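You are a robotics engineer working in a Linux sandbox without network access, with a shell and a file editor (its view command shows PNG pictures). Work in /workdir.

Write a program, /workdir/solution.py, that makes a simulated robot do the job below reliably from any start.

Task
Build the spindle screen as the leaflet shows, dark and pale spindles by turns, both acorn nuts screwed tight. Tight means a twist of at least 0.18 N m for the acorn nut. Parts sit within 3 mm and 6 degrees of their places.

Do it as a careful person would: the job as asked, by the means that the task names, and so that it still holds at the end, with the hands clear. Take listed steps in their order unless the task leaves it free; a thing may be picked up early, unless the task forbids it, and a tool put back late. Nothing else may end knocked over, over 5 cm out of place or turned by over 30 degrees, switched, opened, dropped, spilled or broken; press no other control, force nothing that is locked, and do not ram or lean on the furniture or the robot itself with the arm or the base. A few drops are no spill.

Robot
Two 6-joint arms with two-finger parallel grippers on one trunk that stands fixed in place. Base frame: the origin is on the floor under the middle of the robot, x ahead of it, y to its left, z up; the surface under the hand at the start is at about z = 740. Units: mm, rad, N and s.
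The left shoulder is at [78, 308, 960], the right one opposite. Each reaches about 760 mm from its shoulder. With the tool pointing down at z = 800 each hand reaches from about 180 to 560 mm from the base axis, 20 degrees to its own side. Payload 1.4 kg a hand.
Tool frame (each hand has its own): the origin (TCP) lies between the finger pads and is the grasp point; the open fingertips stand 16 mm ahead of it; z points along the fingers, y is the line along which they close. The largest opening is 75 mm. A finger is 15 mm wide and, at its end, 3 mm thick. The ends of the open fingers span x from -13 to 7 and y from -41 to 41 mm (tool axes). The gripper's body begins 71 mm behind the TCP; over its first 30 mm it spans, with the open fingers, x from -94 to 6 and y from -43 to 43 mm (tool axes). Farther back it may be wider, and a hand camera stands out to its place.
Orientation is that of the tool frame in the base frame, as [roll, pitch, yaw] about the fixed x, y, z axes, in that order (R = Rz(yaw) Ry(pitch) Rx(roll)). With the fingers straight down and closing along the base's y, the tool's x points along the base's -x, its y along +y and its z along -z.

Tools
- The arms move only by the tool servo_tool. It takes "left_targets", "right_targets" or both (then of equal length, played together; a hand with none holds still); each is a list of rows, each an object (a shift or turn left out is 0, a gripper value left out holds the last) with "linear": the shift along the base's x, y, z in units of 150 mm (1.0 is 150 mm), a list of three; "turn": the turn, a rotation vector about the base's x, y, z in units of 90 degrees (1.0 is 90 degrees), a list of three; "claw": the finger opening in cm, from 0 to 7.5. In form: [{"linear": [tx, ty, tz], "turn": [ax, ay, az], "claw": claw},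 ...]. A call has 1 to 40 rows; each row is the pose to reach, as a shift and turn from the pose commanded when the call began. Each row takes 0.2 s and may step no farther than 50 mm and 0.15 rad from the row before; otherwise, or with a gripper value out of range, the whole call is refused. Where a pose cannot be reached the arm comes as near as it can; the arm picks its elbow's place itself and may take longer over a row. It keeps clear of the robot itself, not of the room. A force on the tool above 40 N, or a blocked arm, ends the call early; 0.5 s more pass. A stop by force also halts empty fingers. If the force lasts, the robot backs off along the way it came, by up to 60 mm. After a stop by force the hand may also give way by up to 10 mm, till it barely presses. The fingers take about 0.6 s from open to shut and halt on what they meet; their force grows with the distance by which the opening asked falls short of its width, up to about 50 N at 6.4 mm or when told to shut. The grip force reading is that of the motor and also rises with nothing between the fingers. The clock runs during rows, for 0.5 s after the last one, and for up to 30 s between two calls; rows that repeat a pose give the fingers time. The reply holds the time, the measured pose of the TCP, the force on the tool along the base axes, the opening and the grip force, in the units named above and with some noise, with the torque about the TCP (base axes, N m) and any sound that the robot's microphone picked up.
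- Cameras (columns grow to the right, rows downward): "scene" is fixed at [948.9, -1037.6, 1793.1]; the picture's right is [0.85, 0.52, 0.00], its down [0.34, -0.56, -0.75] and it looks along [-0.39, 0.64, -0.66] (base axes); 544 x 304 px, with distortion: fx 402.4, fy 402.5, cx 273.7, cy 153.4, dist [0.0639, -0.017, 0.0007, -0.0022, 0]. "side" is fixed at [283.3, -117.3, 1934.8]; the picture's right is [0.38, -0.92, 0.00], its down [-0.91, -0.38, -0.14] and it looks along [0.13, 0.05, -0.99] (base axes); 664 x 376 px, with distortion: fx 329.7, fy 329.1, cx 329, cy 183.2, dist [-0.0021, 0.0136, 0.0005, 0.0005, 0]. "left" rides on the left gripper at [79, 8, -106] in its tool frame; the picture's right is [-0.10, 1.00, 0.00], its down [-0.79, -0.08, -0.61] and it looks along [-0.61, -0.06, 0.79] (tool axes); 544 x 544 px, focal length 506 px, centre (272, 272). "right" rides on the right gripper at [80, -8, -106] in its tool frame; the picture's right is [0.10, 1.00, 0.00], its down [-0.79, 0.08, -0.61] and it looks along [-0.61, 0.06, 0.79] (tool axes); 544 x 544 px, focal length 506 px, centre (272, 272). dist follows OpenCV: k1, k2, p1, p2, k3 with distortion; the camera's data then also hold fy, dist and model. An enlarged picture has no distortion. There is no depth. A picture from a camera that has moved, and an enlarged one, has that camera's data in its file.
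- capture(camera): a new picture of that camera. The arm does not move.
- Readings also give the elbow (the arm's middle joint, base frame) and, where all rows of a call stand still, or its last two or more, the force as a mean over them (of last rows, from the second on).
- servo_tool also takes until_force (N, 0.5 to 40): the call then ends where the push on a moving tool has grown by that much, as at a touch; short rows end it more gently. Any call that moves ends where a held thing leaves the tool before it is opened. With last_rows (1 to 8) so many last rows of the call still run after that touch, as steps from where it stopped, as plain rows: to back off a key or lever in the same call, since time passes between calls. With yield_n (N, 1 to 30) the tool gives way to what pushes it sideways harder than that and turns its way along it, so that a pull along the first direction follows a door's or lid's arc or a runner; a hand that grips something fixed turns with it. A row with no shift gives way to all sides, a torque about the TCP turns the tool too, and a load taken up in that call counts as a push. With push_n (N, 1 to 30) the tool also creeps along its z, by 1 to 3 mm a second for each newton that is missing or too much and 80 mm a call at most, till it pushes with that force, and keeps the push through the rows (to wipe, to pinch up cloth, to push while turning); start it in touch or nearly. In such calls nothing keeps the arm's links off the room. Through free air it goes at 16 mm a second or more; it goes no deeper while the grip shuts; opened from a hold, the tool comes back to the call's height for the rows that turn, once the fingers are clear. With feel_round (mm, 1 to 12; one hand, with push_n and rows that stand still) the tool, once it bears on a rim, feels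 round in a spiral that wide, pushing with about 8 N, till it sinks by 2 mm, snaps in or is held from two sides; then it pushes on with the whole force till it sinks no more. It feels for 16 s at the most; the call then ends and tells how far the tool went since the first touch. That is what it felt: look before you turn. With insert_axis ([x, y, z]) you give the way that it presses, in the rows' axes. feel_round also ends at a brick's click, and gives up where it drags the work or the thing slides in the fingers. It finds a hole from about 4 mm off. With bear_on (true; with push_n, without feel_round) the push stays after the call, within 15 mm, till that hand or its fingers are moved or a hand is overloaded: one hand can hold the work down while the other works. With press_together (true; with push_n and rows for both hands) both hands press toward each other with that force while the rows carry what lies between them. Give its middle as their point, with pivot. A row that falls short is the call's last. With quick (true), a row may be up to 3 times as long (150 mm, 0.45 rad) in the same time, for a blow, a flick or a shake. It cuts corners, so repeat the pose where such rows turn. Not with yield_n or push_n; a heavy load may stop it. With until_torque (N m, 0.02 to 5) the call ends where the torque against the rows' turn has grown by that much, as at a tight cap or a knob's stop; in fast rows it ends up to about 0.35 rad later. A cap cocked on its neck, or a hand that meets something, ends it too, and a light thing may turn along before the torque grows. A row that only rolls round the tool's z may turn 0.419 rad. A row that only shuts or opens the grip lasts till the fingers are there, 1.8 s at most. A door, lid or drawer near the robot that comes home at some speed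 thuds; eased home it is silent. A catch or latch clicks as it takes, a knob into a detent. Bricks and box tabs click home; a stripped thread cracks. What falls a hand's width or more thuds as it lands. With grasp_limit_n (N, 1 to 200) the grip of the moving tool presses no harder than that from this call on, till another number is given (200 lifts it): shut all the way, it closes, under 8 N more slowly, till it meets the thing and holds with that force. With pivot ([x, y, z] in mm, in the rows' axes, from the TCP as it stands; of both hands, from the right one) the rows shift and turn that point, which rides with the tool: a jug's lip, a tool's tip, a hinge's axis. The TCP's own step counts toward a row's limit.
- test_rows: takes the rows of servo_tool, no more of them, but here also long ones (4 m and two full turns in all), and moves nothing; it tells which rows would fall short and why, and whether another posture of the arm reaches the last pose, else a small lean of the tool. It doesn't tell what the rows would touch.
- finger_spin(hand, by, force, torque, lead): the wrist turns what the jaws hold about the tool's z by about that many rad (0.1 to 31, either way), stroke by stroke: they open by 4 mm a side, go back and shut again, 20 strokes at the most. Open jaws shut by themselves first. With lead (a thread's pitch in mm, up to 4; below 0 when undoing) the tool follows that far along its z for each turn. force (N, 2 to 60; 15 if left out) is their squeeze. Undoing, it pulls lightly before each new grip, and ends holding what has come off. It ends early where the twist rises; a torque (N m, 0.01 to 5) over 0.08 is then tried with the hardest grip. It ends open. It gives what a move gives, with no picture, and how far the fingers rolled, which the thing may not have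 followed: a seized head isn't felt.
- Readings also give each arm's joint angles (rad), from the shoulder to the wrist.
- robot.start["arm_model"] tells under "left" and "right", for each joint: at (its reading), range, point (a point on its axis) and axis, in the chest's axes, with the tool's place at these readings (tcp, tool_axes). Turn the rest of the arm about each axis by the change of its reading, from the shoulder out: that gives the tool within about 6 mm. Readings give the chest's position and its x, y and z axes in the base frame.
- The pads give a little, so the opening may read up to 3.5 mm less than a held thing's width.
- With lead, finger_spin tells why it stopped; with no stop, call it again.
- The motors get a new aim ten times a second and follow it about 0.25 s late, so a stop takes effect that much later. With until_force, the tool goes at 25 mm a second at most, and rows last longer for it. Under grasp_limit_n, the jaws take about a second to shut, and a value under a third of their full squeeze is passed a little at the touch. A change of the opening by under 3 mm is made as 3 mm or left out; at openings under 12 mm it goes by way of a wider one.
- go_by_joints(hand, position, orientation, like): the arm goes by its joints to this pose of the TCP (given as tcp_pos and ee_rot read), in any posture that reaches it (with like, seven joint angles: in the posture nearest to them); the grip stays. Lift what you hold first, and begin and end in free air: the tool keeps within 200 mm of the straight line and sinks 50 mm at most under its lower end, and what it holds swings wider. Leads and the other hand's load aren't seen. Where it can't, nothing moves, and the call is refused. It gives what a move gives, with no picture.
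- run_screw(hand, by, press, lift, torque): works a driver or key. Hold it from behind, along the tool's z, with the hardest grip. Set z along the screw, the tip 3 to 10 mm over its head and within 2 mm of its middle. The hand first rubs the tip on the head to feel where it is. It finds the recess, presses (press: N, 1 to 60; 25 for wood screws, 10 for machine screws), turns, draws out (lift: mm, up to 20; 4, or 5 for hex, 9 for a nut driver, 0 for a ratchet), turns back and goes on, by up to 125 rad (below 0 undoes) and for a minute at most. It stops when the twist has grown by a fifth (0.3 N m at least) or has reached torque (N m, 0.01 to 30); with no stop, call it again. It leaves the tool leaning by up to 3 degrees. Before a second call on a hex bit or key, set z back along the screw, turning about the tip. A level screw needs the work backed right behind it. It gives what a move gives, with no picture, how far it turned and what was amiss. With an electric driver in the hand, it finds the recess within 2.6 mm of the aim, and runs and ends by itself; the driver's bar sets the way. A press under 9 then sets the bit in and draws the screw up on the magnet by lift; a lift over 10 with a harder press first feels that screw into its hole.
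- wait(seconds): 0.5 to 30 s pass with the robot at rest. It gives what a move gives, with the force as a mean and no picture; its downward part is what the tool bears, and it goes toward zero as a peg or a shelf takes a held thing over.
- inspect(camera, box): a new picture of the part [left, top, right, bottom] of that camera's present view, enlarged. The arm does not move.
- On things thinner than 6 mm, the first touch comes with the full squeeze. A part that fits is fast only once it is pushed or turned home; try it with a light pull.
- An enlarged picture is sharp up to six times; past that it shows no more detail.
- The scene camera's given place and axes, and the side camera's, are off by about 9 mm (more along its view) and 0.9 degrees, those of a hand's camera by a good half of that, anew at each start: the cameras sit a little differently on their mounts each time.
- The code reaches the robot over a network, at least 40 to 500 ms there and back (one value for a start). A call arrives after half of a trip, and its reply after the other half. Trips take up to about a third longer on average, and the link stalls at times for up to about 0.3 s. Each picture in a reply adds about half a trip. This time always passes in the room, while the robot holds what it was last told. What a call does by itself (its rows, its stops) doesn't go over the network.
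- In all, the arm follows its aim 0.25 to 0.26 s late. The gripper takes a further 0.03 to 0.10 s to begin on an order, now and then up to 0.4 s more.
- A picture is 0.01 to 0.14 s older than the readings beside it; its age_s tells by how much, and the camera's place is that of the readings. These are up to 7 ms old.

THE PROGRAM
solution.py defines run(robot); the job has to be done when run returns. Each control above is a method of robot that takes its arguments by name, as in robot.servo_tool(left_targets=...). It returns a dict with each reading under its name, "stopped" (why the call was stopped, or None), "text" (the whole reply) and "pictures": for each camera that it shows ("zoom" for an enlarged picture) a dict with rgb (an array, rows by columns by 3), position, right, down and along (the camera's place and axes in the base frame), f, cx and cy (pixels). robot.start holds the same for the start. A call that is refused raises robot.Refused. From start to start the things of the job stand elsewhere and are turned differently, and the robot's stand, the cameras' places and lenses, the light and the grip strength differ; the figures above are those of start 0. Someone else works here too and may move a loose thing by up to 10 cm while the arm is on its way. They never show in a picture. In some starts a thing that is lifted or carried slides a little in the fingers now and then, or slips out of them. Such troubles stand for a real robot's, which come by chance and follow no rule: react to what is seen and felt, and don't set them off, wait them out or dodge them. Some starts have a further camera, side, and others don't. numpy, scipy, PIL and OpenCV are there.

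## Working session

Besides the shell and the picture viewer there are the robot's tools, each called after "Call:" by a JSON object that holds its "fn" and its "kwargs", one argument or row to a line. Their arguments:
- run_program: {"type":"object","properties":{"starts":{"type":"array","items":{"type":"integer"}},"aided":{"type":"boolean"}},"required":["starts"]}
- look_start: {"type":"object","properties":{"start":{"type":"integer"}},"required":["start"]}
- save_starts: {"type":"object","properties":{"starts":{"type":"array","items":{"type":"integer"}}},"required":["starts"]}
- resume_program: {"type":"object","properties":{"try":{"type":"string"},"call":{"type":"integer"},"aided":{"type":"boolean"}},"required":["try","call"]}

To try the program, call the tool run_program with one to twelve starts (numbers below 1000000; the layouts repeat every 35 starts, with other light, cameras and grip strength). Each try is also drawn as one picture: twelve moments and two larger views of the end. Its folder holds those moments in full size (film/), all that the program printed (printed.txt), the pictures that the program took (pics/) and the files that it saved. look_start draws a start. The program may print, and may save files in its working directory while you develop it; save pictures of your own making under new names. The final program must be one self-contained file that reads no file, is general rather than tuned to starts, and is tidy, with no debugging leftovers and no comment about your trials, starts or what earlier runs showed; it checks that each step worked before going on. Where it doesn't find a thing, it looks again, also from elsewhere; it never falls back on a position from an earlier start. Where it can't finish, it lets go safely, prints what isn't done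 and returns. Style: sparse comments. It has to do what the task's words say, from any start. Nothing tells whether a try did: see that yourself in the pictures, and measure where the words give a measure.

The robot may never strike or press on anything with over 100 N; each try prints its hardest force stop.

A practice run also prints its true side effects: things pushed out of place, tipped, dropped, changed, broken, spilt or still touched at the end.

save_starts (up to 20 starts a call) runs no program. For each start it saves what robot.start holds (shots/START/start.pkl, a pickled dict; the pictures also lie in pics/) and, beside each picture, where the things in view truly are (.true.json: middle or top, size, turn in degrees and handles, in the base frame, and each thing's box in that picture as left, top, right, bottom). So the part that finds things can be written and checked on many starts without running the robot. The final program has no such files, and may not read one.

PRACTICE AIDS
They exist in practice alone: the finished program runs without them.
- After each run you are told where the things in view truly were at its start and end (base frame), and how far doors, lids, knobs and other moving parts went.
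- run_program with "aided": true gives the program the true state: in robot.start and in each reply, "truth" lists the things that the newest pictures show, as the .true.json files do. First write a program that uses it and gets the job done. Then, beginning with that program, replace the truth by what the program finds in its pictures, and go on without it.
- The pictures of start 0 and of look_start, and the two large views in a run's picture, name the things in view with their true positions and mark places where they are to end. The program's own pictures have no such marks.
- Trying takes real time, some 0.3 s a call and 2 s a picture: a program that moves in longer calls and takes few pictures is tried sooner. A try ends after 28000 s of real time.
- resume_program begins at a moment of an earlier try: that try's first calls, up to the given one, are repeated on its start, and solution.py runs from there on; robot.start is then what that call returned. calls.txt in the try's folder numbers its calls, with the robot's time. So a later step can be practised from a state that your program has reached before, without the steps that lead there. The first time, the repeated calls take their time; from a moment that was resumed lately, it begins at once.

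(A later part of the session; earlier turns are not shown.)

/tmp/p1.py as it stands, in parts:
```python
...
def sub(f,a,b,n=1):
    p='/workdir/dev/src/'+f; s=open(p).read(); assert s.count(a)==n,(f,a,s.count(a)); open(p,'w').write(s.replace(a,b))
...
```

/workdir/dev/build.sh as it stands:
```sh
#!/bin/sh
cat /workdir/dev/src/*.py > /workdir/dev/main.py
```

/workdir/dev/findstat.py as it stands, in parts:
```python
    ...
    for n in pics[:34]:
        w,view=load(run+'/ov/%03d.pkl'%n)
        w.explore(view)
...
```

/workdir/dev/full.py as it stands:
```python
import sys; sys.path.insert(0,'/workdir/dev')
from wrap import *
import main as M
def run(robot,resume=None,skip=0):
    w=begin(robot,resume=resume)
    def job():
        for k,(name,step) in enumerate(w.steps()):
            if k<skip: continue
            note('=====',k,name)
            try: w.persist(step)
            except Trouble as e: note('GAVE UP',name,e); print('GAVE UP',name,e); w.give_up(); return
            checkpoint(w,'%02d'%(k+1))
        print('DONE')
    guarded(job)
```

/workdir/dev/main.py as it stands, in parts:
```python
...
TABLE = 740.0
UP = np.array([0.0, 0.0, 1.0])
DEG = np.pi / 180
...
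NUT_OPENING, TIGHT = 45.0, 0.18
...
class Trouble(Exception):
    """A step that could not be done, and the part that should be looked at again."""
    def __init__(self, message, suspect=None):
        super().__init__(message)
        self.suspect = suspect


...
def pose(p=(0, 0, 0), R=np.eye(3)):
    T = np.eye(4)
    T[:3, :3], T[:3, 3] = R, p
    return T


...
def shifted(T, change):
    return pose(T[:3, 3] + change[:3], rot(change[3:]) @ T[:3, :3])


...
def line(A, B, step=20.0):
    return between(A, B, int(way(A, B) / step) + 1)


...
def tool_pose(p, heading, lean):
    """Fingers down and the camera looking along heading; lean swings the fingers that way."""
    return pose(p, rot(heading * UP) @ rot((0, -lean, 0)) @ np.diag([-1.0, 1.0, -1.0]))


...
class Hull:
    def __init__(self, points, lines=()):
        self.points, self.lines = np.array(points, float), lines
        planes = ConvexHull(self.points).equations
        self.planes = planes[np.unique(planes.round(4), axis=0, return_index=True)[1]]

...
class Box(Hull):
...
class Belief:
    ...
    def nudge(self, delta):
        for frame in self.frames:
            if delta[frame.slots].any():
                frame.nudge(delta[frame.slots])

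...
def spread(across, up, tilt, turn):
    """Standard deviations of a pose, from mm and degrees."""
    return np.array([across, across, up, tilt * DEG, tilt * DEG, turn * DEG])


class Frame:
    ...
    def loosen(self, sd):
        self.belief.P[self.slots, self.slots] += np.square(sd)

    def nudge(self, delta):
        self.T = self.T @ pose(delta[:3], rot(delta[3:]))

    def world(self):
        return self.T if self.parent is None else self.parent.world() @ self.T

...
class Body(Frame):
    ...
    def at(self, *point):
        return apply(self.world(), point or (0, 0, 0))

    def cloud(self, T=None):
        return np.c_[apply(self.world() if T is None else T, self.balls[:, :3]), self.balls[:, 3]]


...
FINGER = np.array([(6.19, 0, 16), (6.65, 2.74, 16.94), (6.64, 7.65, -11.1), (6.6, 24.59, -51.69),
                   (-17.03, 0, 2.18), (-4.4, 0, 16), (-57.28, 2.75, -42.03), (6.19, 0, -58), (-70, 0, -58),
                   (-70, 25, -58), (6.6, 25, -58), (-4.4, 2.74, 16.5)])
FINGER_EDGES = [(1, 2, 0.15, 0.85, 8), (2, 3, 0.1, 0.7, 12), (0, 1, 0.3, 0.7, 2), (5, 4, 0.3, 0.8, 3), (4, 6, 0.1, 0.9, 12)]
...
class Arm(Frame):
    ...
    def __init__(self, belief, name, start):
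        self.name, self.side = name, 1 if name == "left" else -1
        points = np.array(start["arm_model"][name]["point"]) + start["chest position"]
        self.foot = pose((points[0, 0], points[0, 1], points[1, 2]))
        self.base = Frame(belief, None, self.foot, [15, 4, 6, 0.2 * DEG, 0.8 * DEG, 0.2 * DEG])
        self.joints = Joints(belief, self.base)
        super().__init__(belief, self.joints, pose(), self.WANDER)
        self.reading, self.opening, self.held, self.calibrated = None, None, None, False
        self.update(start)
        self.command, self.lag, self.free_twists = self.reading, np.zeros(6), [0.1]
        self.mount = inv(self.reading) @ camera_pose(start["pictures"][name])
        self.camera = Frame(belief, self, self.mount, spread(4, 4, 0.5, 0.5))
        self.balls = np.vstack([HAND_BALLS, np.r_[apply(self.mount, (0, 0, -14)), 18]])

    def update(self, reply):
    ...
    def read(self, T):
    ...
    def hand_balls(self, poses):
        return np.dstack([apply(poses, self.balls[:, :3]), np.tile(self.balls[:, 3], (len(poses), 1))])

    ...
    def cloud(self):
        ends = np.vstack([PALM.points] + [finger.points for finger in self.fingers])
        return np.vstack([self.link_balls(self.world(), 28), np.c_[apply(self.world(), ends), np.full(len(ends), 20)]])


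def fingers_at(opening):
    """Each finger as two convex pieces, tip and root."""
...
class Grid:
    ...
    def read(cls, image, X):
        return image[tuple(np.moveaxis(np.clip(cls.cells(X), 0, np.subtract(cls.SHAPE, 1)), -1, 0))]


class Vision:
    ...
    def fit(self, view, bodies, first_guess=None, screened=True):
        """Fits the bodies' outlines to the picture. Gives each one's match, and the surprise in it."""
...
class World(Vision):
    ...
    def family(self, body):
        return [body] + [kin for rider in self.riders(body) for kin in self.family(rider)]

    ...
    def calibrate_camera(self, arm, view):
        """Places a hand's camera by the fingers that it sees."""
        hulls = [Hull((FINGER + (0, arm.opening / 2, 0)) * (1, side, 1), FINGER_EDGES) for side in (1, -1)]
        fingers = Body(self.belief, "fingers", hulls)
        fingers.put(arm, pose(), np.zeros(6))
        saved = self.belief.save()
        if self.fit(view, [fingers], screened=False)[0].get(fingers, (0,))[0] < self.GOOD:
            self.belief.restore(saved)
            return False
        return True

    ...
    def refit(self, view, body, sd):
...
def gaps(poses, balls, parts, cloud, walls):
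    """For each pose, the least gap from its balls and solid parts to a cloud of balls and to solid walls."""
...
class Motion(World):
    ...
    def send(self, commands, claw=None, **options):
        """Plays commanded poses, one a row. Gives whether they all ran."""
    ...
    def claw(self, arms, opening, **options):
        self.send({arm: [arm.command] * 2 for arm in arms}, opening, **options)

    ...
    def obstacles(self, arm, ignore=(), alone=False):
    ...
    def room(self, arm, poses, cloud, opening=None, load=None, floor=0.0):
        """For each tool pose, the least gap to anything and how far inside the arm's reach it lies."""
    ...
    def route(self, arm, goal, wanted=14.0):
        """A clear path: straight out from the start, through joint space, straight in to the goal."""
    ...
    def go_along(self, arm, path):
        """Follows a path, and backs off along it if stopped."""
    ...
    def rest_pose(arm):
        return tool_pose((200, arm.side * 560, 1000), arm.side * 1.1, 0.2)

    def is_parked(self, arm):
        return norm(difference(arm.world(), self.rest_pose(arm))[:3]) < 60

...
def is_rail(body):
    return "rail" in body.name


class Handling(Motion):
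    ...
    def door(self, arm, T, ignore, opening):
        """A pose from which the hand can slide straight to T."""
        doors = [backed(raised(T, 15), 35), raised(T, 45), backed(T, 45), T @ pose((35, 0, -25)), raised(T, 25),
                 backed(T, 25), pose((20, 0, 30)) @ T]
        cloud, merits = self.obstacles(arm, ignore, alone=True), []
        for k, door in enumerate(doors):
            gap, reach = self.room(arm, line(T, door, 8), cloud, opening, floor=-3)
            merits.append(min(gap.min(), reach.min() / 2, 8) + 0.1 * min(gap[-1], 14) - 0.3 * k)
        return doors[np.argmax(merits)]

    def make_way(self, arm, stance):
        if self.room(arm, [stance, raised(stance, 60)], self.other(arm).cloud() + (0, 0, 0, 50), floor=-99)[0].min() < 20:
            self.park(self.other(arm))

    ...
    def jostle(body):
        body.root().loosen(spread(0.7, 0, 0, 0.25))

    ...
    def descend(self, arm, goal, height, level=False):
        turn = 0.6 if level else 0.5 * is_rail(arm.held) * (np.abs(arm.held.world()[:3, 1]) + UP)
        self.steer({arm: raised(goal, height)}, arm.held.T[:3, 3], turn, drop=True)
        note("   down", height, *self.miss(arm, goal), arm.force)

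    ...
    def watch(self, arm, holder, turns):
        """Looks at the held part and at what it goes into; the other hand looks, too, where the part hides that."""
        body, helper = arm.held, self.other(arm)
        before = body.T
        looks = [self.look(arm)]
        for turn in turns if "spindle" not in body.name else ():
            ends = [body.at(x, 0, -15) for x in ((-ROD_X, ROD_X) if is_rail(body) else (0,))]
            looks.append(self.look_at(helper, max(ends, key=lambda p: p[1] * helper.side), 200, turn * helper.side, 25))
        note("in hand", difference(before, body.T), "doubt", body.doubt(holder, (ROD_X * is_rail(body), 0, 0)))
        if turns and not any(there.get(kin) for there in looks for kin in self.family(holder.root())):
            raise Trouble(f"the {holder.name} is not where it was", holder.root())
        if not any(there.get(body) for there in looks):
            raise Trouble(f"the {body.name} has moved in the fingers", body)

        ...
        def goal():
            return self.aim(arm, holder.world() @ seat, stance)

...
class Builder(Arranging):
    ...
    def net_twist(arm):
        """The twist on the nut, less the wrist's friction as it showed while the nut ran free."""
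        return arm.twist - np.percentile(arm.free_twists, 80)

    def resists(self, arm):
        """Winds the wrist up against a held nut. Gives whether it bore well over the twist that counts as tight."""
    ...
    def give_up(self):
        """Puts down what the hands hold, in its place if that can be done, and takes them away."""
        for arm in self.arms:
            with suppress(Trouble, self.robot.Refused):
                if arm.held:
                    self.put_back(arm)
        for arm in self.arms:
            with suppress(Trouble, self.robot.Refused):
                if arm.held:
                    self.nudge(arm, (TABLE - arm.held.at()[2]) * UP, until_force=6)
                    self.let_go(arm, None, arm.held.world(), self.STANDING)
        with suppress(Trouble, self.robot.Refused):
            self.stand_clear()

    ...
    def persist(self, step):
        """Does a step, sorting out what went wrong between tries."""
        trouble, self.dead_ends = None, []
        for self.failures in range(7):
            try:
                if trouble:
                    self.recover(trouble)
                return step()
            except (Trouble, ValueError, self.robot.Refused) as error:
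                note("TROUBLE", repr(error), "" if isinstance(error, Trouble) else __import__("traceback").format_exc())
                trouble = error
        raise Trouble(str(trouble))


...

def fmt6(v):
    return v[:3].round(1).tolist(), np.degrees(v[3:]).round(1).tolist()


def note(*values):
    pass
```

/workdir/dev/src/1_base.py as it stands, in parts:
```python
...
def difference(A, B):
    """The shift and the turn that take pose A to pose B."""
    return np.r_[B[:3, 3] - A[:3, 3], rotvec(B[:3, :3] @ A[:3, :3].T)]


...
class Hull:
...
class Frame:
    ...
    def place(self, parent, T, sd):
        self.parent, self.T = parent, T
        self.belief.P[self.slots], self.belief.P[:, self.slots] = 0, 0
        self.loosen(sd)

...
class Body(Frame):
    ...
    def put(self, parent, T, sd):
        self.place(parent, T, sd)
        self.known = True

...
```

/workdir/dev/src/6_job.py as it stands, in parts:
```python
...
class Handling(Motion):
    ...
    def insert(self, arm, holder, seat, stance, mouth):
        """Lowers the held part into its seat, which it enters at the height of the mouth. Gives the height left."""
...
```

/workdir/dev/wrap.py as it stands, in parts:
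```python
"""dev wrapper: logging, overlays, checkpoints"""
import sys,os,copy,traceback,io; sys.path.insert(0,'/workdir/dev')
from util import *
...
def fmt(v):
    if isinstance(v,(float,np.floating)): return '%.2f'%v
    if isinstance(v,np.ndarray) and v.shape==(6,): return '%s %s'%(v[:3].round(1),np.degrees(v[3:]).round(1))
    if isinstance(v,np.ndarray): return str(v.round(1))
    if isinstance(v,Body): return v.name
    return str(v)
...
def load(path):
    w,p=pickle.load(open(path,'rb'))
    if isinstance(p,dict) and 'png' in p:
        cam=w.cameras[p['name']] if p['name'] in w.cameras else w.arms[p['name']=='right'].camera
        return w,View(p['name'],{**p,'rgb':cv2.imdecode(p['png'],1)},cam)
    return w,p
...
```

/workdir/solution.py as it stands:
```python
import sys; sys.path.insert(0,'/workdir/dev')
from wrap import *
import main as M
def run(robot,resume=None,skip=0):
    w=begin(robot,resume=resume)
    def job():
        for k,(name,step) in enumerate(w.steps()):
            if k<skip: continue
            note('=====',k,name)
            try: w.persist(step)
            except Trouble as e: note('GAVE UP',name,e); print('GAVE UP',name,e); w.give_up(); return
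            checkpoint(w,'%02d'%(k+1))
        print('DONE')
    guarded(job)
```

```bash
cd /workdir; cat > /tmp/p8.py <<'EOF'
exec(open('/tmp/p1.py').read().split("sub('1_base.py'")[0])
# A
sub('2_arm.py','self.mount, spread(4, 4, 0.5, 0.5))','self.mount, spread(4, 10, 0.5, 0.5))')
sub('4_world.py','''.get(fingers, (0,))[0] < self.GOOD:''','''.get(fingers, (0,))[0] < 0.75:''')
# B
sub('6_job.py','''        cloud, merits = self.obstacles(arm, ignore, alone=True), []
        for k, door in enumerate(doors):
            gap, reach = self.room(arm, line(T, door, 8), cloud, opening, floor=-3)
            merits.append(min(gap.min(), reach.min() / 2, 8) + 0.1 * min(gap[-1], 14) - 0.3 * k)
''','''        cloud, merits = self.obstacles(arm, ignore, alone=True), []
        for k, door in enumerate(doors):
            path = [T] + line(T, door, 5)
            gap, reach = self.room(arm, path[1:], cloud, opening, floor=-3)
            merits.append(min(gap.min(), reach.min() / 2, 8) + 0.1 * min(gap[-1], 14) - 0.3 * k)
            for body in ignore:
                gap = self.room(arm, path, body.cloud(), opening, floor=-99, walls=False)[0]
                merits[-1] -= 3 * max(min(gap[0], 7) - gap.min() - 1, 0)
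''')
EOF
python - <<'EOF'
import re
s=open('/tmp/p8.py').read()
# use gaps() directly for the part itself
s=s.replace('''                gap = self.room(arm, path, body.cloud(), opening, floor=-99, walls=False)[0]
''','''                gap = gaps(np.array(path), arm.hand_balls(np.array(path)), fingers, body.cloud(), [])
''').replace('''        cloud, merits = self.obstacles(arm, ignore, alone=True), []
        for k, door in enumerate(doors):
            path =''','''        cloud, merits = self.obstacles(arm, ignore, alone=True), []
        fingers = [(pose(), solid) for solid in fingers_at(opening)]
        for k, door in enumerate(doors):
            path =''')
s+=r'''
# C
sub('4_world.py',"""    def study(self, view):""","""    def unsettle(self, body, shift, turn):
        \"\"\"A held part may slide between the pads and swivel about their middle, but hardly move across them.\"\"\"
        x, y, z, middle = inv(body.T)[:3].T
        ways = np.array([np.r_[shift * x, 0, 0, 0], np.r_[shift * z, 0, 0, 0], turn * DEG * np.r_[np.cross(middle, y), y]])
        self.belief.P[np.ix_(body.slots, body.slots)] += ways.T @ ways

    def study(self, view):""")
sub('4_world.py',"""                body.loosen(spread(3, 0, 0, 0.7) if body.parent is None else
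                            spread(1.5, 1.5, 2, 1) if body.parent in self.arms else spread(0.2, 1, 1.5, 0))
""","""                body.loosen(spread(3, 0, 0, 0.7) if body.parent is None else
                            spread(0.7, 0.7, 1, 0.5) if body.parent in self.arms else spread(0.2, 1, 1.5, 0))
                if body.parent in self.arms:
                    self.unsettle(body, 1.5, 2)
""")
sub('4_world.py',"""                there.update(self.refit(view, body, spread(4, 5, 8, 3) if body.parent in self.arms else spread(0.3, 3, 2, 0)))
""","""                there.update(self.refit(view, body, spread(1.5, 1.5, 2.5, 1.5) if body.parent in self.arms else spread(0.3, 3, 2, 0)))
""")
sub('4_world.py',"""        body.loosen(sd)
        match = self.fit(view, self.family(body))[0]
""","""        body.loosen(sd)
        if body.parent in self.arms:
            self.unsettle(body, 5, 8)
        match = self.fit(view, self.family(body))[0]
""")
sub('6_job.py',"""        if not any(there.get(body) for there in looks):
            raise Trouble(f"the {body.name} has moved""","""        if (turns or not is_rail(body)) and not any(there.get(body) for there in looks):
            raise Trouble(f"the {body.name} has moved""")
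sub('6_job.py',"""                self.jostle(holder)
            self.descend(arm, goal(), mouth + 19)
""","""                self.jostle(holder)
                body.loosen([10 * is_rail(body), 0, 0, 0, 0, 0])
            self.descend(arm, goal(), mouth + 19)
""")
# D
sub('2_arm.py',"self.command, self.lag, self.free_twists = self.reading, np.zeros(6), [0.1]","self.command, self.lag, self.free_twists, self.trail = self.reading, np.zeros(6), [0.1], []")
sub('5_motion.py',"""        self.go_along(arm, path)
        if opening is not None and opening > arm""","""        arm.trail = arm.trail[-5:] + [[arm.world()] + path]
        self.go_along(arm, path)
        if opening is not None and opening > arm""")
sub('5_motion.py',"""        if not self.is_parked(arm):
            if not arm.held and arm.squeeze > 10 and arm.opening > 4:
                self.claw([arm], min(arm.opening + 18, 75))
            path = self.route(arm, self.rest_pose(arm)) or self.route(arm, self.rest_pose(arm), 5.0)
            if path is None:
                raise Trouble(f"the {arm.name} arm can't get clear")
            self.go_along(arm, path)
""","""        for _ in range(7):
            if self.is_parked(arm):
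                return
            if not arm.held and arm.squeeze > 10 and arm.opening > 4:
                self.claw([arm], min(arm.opening + 18, 75))
            path = self.route(arm, self.rest_pose(arm)) or self.route(arm, self.rest_pose(arm), 5.0) or self.way_back(arm)
            if path is None:
                break
            self.go_along(arm, path)
        raise Trouble(f"the {arm.name} arm can't get clear")

    def way_back(self, arm):
        \"\"\"The arm's last way in reverse, if that is still free.\"\"\"
        if arm.trail:
            path = line(arm.world(), arm.trail[-1][-1]) + arm.trail.pop()[-2::-1]
            gap = self.room(arm, [arm.world()] + path, self.obstacles(arm), load=arm.held)[0]
            note("WAY BACK", arm.name, gap[0], gap.min())
            if gap.min() > min(gap[0] - 2, 0):
                return path
        return None
""")
sub('6_job.py',"""                    self.nudge(arm, (TABLE - arm.held.at()[2]) * UP, until_force=6)
                    self.let_go""","""                    self.lower_to_rest(arm)
                    self.let_go""")
sub('6_job.py',"""    def recover(self, trouble):""","""    def lower_to_rest(self, arm):
        self.nudge(arm, -4 * UP)
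        idle = arm.force[2]
        for _ in range(90):
            if arm.held.at()[2] > TABLE - 2 and arm.force[2] - idle < 8:
                self.nudge(arm, -4 * UP)

    def recover(self, trouble):""")
# E
sub('6_job.py',"np.maximum(36 - gap, 0) / 6 + np.maximum(270 - x, 0) / 30\n","np.maximum(36 - gap, 0) / 6 + np.maximum(270 - x, 0) / 30\n                + 2 * (gap < 24)")
sub('6_job.py',"+ 2 * (gap < 24)                + (np.abs(y)","+ 2 * (gap < 24) + (np.abs(y)")
# F
sub('2_arm.py',"PALM = Box(","PAD_MIDDLE = np.array([-2.5, 0, 7.5])\nPALM = Box(")
sub('6_job.py',"""    def __init__(self, width, turns, ways):""","""    def __init__(self, width, turns, ways, point=np.zeros(3)):""")
sub('6_job.py',"tool_pose(at, 0, lean * DEG) for at","tool_pose(at, 0, lean * DEG) @ pose(-point) for at")
sub('6_job.py',"""[((0, 0, 21), lean, abs(lean - 10) / 20) for lean in range(-40, 51, 10)]),""","""[((0, 0, 15 + abs(lean) / 25), lean, abs(lean - 10) / 20) for lean in range(-40, 51, 10)], PAD_MIDDLE),""")
sub('6_job.py',"(22 + 4 * lean - lower) * UP, heading, lean)","(15.5 + 3 * lean - lower) * UP, heading, lean) @ pose(-PAD_MIDDLE)")
sub('6_job.py',"turned, tight = 0.0, False","turned, tight, squeeze = 0.0, False, 200 if self.failures else 40")
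sub('6_job.py',"grasp_limit_n=40, until","grasp_limit_n=squeeze, until")
sub('6_job.py',"""            tight = (not done or self.net_twist(arm) > 0.28) and (snug or self.resists(arm))
""","""            if not done or self.net_twist(arm) > 0.28:
                tight, squeeze = snug or self.resists(arm), 200
""")
sub('6_job.py',"""        most = 0.0
        for angle in [4.5] + [2.5] * 12:
            if most < TIGHT + 0.14:
                self.send({arm: [shifted(arm.command, np.r_[0, 0, 0, -angle * DEG * UP])] * 3})
                most = max(most, self.net_twist(arm))
                note("   proof", arm.twist, self.net_twist(arm), arm.force)
        return most > TIGHT + 0.11
""","""        most, opening = 0.0, arm.opening
        for angle in [4.5] + [2.5] * 12:
            self.send({arm: [shifted(arm.command, np.r_[0, 0, 0, -angle * DEG * UP])] * 3})
            most = max(most, self.net_twist(arm))
            note("   proof", arm.twist, self.net_twist(arm), arm.force, arm.opening)
            if most > TIGHT + 0.14 or self.net_twist(arm) < most - 0.08 or abs(arm.opening - opening) > 1.5:
                break
        return most > TIGHT + 0.09
""")
'''
open('/tmp/p8.py','w').write(s)
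EOF
python /tmp/p8.py && sh dev/build.sh && grep -n "gap < 24" -B3 -A3 dev/main.py; grep -h "proof" runs/026_start113[1-4]/log.txt | cut -c1-80 | head -70
```

```text
1655-        gap, (x, y) = self.gap_at(free, body, sites), sites[:, :2, 3].T
1656-        wish = here[:2, 3] if toward is None else (here[:2, 3] + toward[:2, 3]) / 2
1657-        cost = (np.hypot(x - wish[0], y - wish[1]) / 150 + np.maximum(36 - gap, 0) / 6 + np.maximum(270 - x, 0) / 30
1658:                + 2 * (gap < 24) + (np.abs(y) / 200 + 3 * np.abs(sites[:, 0, 0]) if is_rail(body) else 0) + 99 * (gap < 18))
1659-        for _ in range(12):
1660-            k = cost.argmin()
1661-            if cost[k] > 90:
[853 1588s]    proof 0.26 0.18 [3.4 1.6 2.6]
[854 1589s]    proof 0.25 0.17 [5.2 1.3 6.1]
[855 1591s]    proof 0.36 0.28 [5.9 1.9 4.5]
[856 1592s]    proof 0.39 0.31 [-5.2 -0.7 -0.2]
[857 1593s]    proof 0.44 0.36 [1.2 1.4 0.3]
[871 1612s]    proof 0.36 0.28 [ 0.  -0.2  1. ]
[872 1613s]    proof 0.35 0.27 [ 2.8 -1.3  3.9]
[873 1614s]    proof 0.36 0.28 [ 3.3 -1.1  4.5]
[874 1616s]    proof 0.31 0.23 [ 1.5 -1.   1. ]
[875 1617s]    proof 0.33 0.25 [ 0.7 -0.3  1. ]
[876 1618s]    proof 0.36 0.28 [4.3 0.1 5. ]
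[877 1620s]    proof 0.34 0.26 [ 1.9 -0.7  1.4]
[878 1621s]    proof 0.28 0.20 [ 5.6 -1.2  3.3]
[879 1622s]    proof 0.26 0.18 [-6.3  2.7  0. ]
[880 1623s]    proof 0.25 0.17 [-6.9  2.7 -0.3]
[881 1625s]    proof 0.21 0.13 [-5.8  2.3 -0.3]
[882 1626s]    proof 0.18 0.10 [ 5.2 -2.   2.1]
[883 1627s]    proof 0.21 0.13 [-5.2  2.7  1. ]
[886 1632s]    proof 0.32 0.24 [-4.7  0.  -0.9]
[887 1634s]    proof 0.32 0.24 [-3.3  0.9 -0.3]
[888 1635s]    proof 0.30 0.22 [ 0.5 -0.4  0.1]
[889 1636s]    proof 0.31 0.23 [-2.8  0.6  0.1]
[890 1637s]    proof 0.30 0.22 [-2.4  2.2  0.1]
[891 1639s]    proof 0.33 0.25 [ 0.9 -0.2  2.6]
[892 1640s]    proof 0.35 0.27 [ 2.1 -0.8  2. ]
[893 1641s]    proof 0.35 0.27 [-0.3  0.1  0.2]
[894 1642s]    proof 0.25 0.17 [ 4.4 -0.9  5.2]
[895 1644s]    proof 0.28 0.20 [ 3.  -1.3  2. ]
[896 1645s]    proof 0.24 0.16 [1.9 0.1 1. ]
[897 1646s]    proof 0.19 0.11 [ 5.3 -2.5  3.1]
[898 1647s]    proof 0.21 0.13 [ 5.4 -1.1  4.1]
[901 1652s]    proof 0.37 0.29 [ 3.  -0.4  3.4]
[902 1654s]    proof 0.33 0.25 [-5.8  0.9 -0.3]
[903 1655s]    proof 0.30 0.22 [-0.7  0.   1.2]
[904 1656s]    proof 0.34 0.26 [ 0.  -0.6 -0.1]
[905 1658s]    proof 0.36 0.28 [ 1.  -0.2  0.3]
[906 1659s]    proof 0.32 0.24 [ 4.9 -0.7  4.3]
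[907 1660s]    proof 0.34 0.26 [ 3.8 -1.3  1.4]
[908 1661s]    proof 0.28 0.20 [-4.9  2.  -0.6]
[909 1662s]    proof 0.26 0.18 [-5.2  3.2  0. ]
[910 1664s]    proof 0.23 0.15 [-5.5  3.   0. ]
[911 1665s]    proof 0.21 0.13 [-5.   1.9  0.2]
[912 1666s]    proof 0.20 0.12 [ 3.3 -1.9  4.5]
[913 1668s]    proof 0.22 0.14 [-5.9  1.1 -0.3]
[919 1677s]    proof 0.34 0.26 [-2.8  1.4 -0.4]
[920 1679s]    proof 0.35 0.27 [-2.9  0.9  0.5]
[921 1680s]    proof 0.37 0.29 [ 0.2 -1.2  0.9]
[922 1681s]    proof 0.33 0.25 [1.2 0.2 0.2]
[923 1682s]    proof 0.28 0.20 [ 4.6 -1.4  4.6]
[924 1684s]    proof 0.34 0.26 [-5.3  1.7 -0.2]
[925 1685s]    proof 0.30 0.22 [-5.8  2.8 -0.7]
[926 1686s]    proof 0.31 0.23 [-2.4  1.   0. ]
[927 1687s]    proof 0.28 0.20 [ 5.8 -1.3  1.9]
[928 1689s]    proof 0.21 0.13 [ 4.8 -2.1  3.5]
[929 1690s]    proof 0.22 0.14 [ 2.1 -1.8  1.9]
[930 1691s]    proof 0.19 0.11 [ 3.3 -0.2  1.7]
[931 1692s]    proof 0.19 0.11 [-0.9  0.8 -0.5]
[934 1698s]    proof 0.37 0.29 [ 0.5 -1.5  0. ]
[935 1699s]    proof 0.36 0.28 [ 0.4 -0.9 -0.4]
[936 1700s]    proof 0.30 0.22 [-0.1 -0.1 -0.4]
[937 1702s]    proof 0.30 0.22 [ 4.6 -2.1  4.5]
[938 1703s]    proof 0.32 0.24 [ 1.6 -1.3  1.9]
[939 1704s]    proof 0.34 0.26 [ 5.1 -2.   3.5]
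[940 1705s]    proof 0.34 0.26 [ 2.3 -0.5  0.9]
[941 1706s]    proof 0.33 0.25 [ 2.7 -1.3  1.8]
[942 1708s]    proof 0.30 0.22 [ 3.5 -1.   2.3]
[943 1709s]    proof 0.28 0.20 [ 2.2 -1.5  1.7]
[944 1710s]    proof 0.24 0.16 [ 2.1 -1.1  2.7]
[945 1712s]    proof 0.18 0.10 [ 5.8 -1.5  3.6]
[946 1713s]    proof 0.20 0.12 [-5.1  2.6 -0.3]
```

```bash
cd /workdir; cat > /tmp/p9.py <<'EOF'
exec(open('/tmp/p1.py').read().split("sub('1_base.py'")[0])
sub('6_job.py',"turned, tight, squeeze = 0.0, False, 200 if self.failures else 40","""# A moderate grip slips before the thread can be harmed; where it slips too soon, the full one is used.
        turned, tight, firm = 0.0, False, self.failures > 0""")
sub('6_job.py',"grasp_limit_n=squeeze, until","grasp_limit_n=200 if firm else 40, until")
sub('6_job.py',"""                tight, squeeze = snug or self.resists(arm), 200
""","""                tight, firm = snug or self.resists(arm), True
            firm = firm or count > 4 and not height
""")
EOF
python /tmp/p9.py; sh dev/build.sh
cat > /tmp/f2.py <<'EOF'
import sys,glob; sys.path.insert(0,'/workdir/dev')
from wrap import *
def fingers(w,arm):
    hulls = [Hull((FINGER + (0, arm.opening / 2, 0)) * (1, side, 1), FINGER_EDGES) for side in (1, -1)]
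    f = Body(w.belief, "fingers", hulls); f.put(arm, pose(), np.zeros(6)); return f
for run in sorted(glob.glob('runs/026_*')):
    cnt={}
    for n in range(2,14):
        try: w,v=load(run+'/ov/%03d.pkl'%n)
        except Exception as e: print(run,n,e); break
        arm=v.camera.parent
        if arm is None or cnt.get(arm.name,0)>=2 or arm.opening<70: continue
        cnt[arm.name]=cnt.get(arm.name,0)+1
        f=fingers(w,arm)
        arm.camera.place(arm,arm.mount,spread(4,10,.5,.5))
        m,s=w.fit(v,[f],screened=False)
        print(run[-4:],n,arm.name,'%.2f %.0f'%(m[f][0],s),fmt(difference(arm.mount,arm.camera.T)))
EOF
python /tmp/f2.py
```

```text
1124 3 left 0.96 2 [ 0.7 -3.9  2.4] [-0.   0.3 -0.2]
1124 4 left 0.96 2 [ 0.6 -3.9  2.3] [-0.   0.3 -0.2]
1124 8 right 0.94 1 [ 1.6 -0.9 -6. ] [ 0.1  0.3 -0.2]
1124 9 right 0.96 2 [ 1.5 -0.9 -6.1] [ 0.1  0.4 -0.2]
1126 3 left 0.96 6 [-4.9 -6.1  1.8] [-0.4  0.5  0.6]
1126 4 left 0.95 6 [-5.  -6.2  1.7] [-0.5  0.6  0.6]
1126 8 right 0.98 5 [ 3.  -2.8  6.2] [-0.6  0.3 -0. ]
1126 9 right 0.98 5 [ 3.  -2.7  6.2] [-0.5  0.3 -0. ]
1131 3 left 0.92 1 [-0.3 -3.2  3.1] [ 0.2  0.2 -0.2]
1131 4 left 0.97 2 [-0.2 -3.3  3.1] [ 0.2  0.2 -0.2]
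1131 8 right 0.97 3 [ 8.   3.  -1.9] [0.  0.1 0.1]
1131 9 right 0.96 3 [ 8.   3.1 -1.9] [0.  0.1 0.1]
1132 3 left 0.97 4 [ 4.7 -4.   1.1] [0.2 0.5 0.3]
1132 4 left 0.96 4 [ 4.7 -3.8  1. ] [0.2 0.6 0.4]
1132 8 right 0.97 6 [-0.5 -2.1  5.3] [ 0.5  0.7 -0.7]
1132 9 right 0.97 6 [-0.5 -2.1  5.2] [ 0.6  0.7 -0.7]
1133 3 left 0.98 3 [-7.5  0.4 11.1] [-0.2  0.2  0.4]
1133 4 left 0.98 3 [-7.5  0.3 11.1] [-0.2  0.2  0.3]
1133 8 right 0.97 5 [ 2.  -3.5  7.6] [-0.5  0.4 -0.2]
1133 9 right 0.98 5 [ 2.  -3.5  7.6] [-0.5  0.4 -0.2]
1134 3 left 0.92 1 [ 0.8 -0.5  0.5] [ 0.2 -0.  -0.4]
1134 4 left 0.96 1 [ 0.6 -0.2  0.4] [ 0.3  0.1 -0.2]
1134 8 right 0.98 5 [5.6 0.3 5.5] [0.3 0.3 0.2]
1134 9 right 0.95 5 [5.6 0.3 5.6] [0.3 0.3 0.2]
1137 3 left 0.97 5 [-1.1 -6.6  5.9] [-0.1  0.3  0.5]
1137 4 left 0.97 4 [-1.1 -6.5  5.9] [-0.   0.2  0.5]
1137 8 right 0.96 1 [-1.6 -2.5 -0.7] [0.  0.4 0.1]
1137 9 right 0.94 1 [-1.5 -2.4 -0.7] [0.  0.4 0.1]
1138 3 left 0.94 2 [-3.  -4.5 -2.8] [0.1 0.  0.2]
1138 4 left 0.96 2 [-3.  -4.5 -2.7] [ 0.1 -0.   0.2]
1138 8 right 0.96 4 [ 6.1 -4.   2.3] [-0.1  0.1  0. ]
1138 9 right 0.96 4 [ 6.1 -3.9  2.4] [-0.1  0.1  0.1]
1140 3 left 0.97 2 [ 2.9 -0.9  5.4] [-0.1  0.   0.1]
1140 4 left 0.99 2 [ 2.8 -1.   5.4] [-0.2  0.   0.1]
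1140 8 right 0.97 3 [-2.5 -4.5  1.5] [-0.2  0.5  0.3]
1140 9 right 0.95 3 [-2.6 -4.5  1.5] [-0.2  0.5  0.3]
1141 3 left 0.95 9 [ 1.4  0.  14.9] [ 0.1  0.6 -0.1]
1141 4 left 0.98 9 [ 1.4  0.1 14.9] [ 0.1  0.6 -0.1]
1141 8 right 1.00 6 [-10.8  -2.1  18.3] [-0.3 -0.1  0.2]
1141 9 right 0.98 6 [-10.8  -2.1  18.3] [-0.3 -0.1  0.2]
1142 3 left 0.93 0 [ 2.  -0.1 -2.4] [ 0.2 -0.  -0.1]
1142 4 left 0.94 0 [ 2.1 -0.2 -2.3] [ 0.2 -0.  -0.1]
1142 8 right 0.97 2 [ 4.   2.1 -4.8] [ 0.3 -0.4 -0.3]
1142 9 right 0.96 2 [ 4.1  2.1 -4.9] [ 0.3 -0.5 -0.3]
1143 3 left 0.94 2 [-3.7 -0.2  8.2] [ 0.3  0.1 -0. ]
1143 4 left 0.94 2 [-3.9  0.2  8. ] [0.4 0.3 0.1]
1143 8 right 0.97 1 [-0.5  0.9  2. ] [-0.2  0.5  0.1]
1143 9 right 0.94 1 [-0.5  0.8  2.1] [-0.2  0.5  0.1]
```

```bash
cd /workdir; cat > /tmp/p10.py <<'EOF'
exec(open('/tmp/p1.py').read().split("sub('1_base.py'")[0])
sub('6_job.py',"        before = body.T\n","        before = body.T  # DEV\n")
sub('6_job.py',"""            except (Trouble, ValueError, self.robot.Refused) as error:
""","""            except Exception as error:
                print(f"Trouble: {error}.")
""")
sub('6_job.py',"suppress(Trouble, self.robot.Refused)","suppress(Exception)",3)
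EOF
python /tmp/p10.py; sh dev/build.sh
cat > dev/final.py <<'EOF'
"""dev/main.py -> dev/clean.py without the logging"""
import re,ast
s=open('/workdir/dev/main.py').read()
s=s[:s.index('\n\ndef fmt6')]
lines=[l for l in s.split('\n') if not re.match(r'\s*note\(',l) and not l.endswith('# DEV')]
s='\n'.join(lines).rstrip()+'\n'
ast.parse(s); assert 'note(' not in s
open('/workdir/dev/clean.py','w').write(s)
print(len(lines),'lines; long:',[(k+1,len(l)) for k,l in enumerate(lines) if len(l)>130])
EOF
python dev/final.py; python -m pyflakes dev/clean.py 2>&1 | head; (python dev/mock.py 17 25 11 28 > /tmp/m1.txt 2>&1 & python dev/mock.py 16 27 29 6 > /tmp/m2.txt 2>&1; wait); cat /tmp/m1.txt /tmp/m2.txt
```

```text
2133 lines; long: [(989, 134), (1186, 133), (1377, 133), (1685, 134), (1789, 148), (1803, 132), (1898, 134), (2045, 134), (2046, 136)]
python3.13: No module named pyflakes
Trouble: there is no clear way for the right arm.
start 17 ok calls 604 pics 163 t 1505 cpu 29
     bringing the plint: MOVE [447. 110.] 96.0 [390.  75.] 90.0 2
     the inlaid rail: plan inlaid rail -99 None
     the inlaid rail: DRAW right 9 7.6
     the first nut: plan nut -99 None
     the first nut: plan nut -0.5 ('right', [-0.34, 0.0, -0.94, 0.22, 0.0, 23.7])
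     the first nut: NO WAY right [ 186. -169.  787.]
     the first nut: TROUBLE Trouble('there is no clear way for the right arm') 
     the second nut: plan nut -99 None
     the second nut: plan nut -0.5 ('right', [-0.34, 0.0, -0.94, 0.22, 0.0, 23.7])
     the second nut: STOW nut [280.  40.] 0.0 45.0
start 25 ok calls 606 pics 167 t 1458 cpu 22
     bringing the plint: MOVE [497. -68.] -83.0 [400. -60.] -90.0 2
     bringing the plint: STOW inlaid rail [288. -40.] -90.0 36.0
     bringing the plint: STOW pierced rail [312. 380.] -90.0 36.0
start 11 ok calls 591 pics 165 t 1419 cpu 21
     bringing the plint: MOVE [509. -23.] -92.0 [430. -15.] -90.0 2
     bringing the plint: STOW nut [320. 100.] 0.0 39.0
     the inlaid rail: plan inlaid rail -99 None
     the inlaid rail: DRAW left 18 -5.1
start 28 ok calls 599 pics 167 t 1420 cpu 22
     bringing the plint: MOVE [ 509. -104.] -94.0 [390. -75.] -90.0 2
     bringing the plint: STOW inlaid rail [272. -20.] -90.0 42.0
     bringing the plint: STOW pierced rail [368. 380.] -108.0 37.2
start 16 ok calls 658 pics 178 t 1608 cpu 30
     bringing the plint: MOVE [543.   7.] -172.0 [458.  12.] -176.1 1
     bringing the plint: MOVE [458.  11.] -176.1 [ 360. -105.] -100.0 2
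     bringing the plint: STOW nut [ 464. -180.] 0.0 39.0
     bringing the plint: STOW inlaid rail [ 264. -400.] -66.0 28.8
     the pierced rail: plan pierced rail -99 None
     the pierced rail: STOW nut [312. 360.] 0.0 36.6
     the pierced rail: DRAW left 10 7.2
start 27 ok calls 589 pics 162 t 1439 cpu 22
     bringing the plint: MOVE [581. 129.] 89.0 [420.  45.] 80.0 2
     bringing the plint: STOW pierced rail [256. 160.] -96.0 37.2
start 29 ok calls 595 pics 167 t 1421 cpu 20
     bringing the plint: MOVE [594. -29.] -80.0 [430. -30.] -90.0 2
     bringing the plint: STOW inlaid rail [ 320. -100.] 90.0 36.0
     bringing the plint: STOW pierced rail [288. 380.] -90.0 30.6
start 6 ok calls 551 pics 152 t 1336 cpu 19
```

```bash
cd /workdir; rm -f runs/022_*/ov/*.pkl runs/023_*/ov/*.pkl runs/024_*/ov/*.pkl runs/025_*/ov/*.pkl; cp dev/full.py solution.py; df -h . | tail -1
```

```text
/dev/vda        252G   27G   55G  34% /
```

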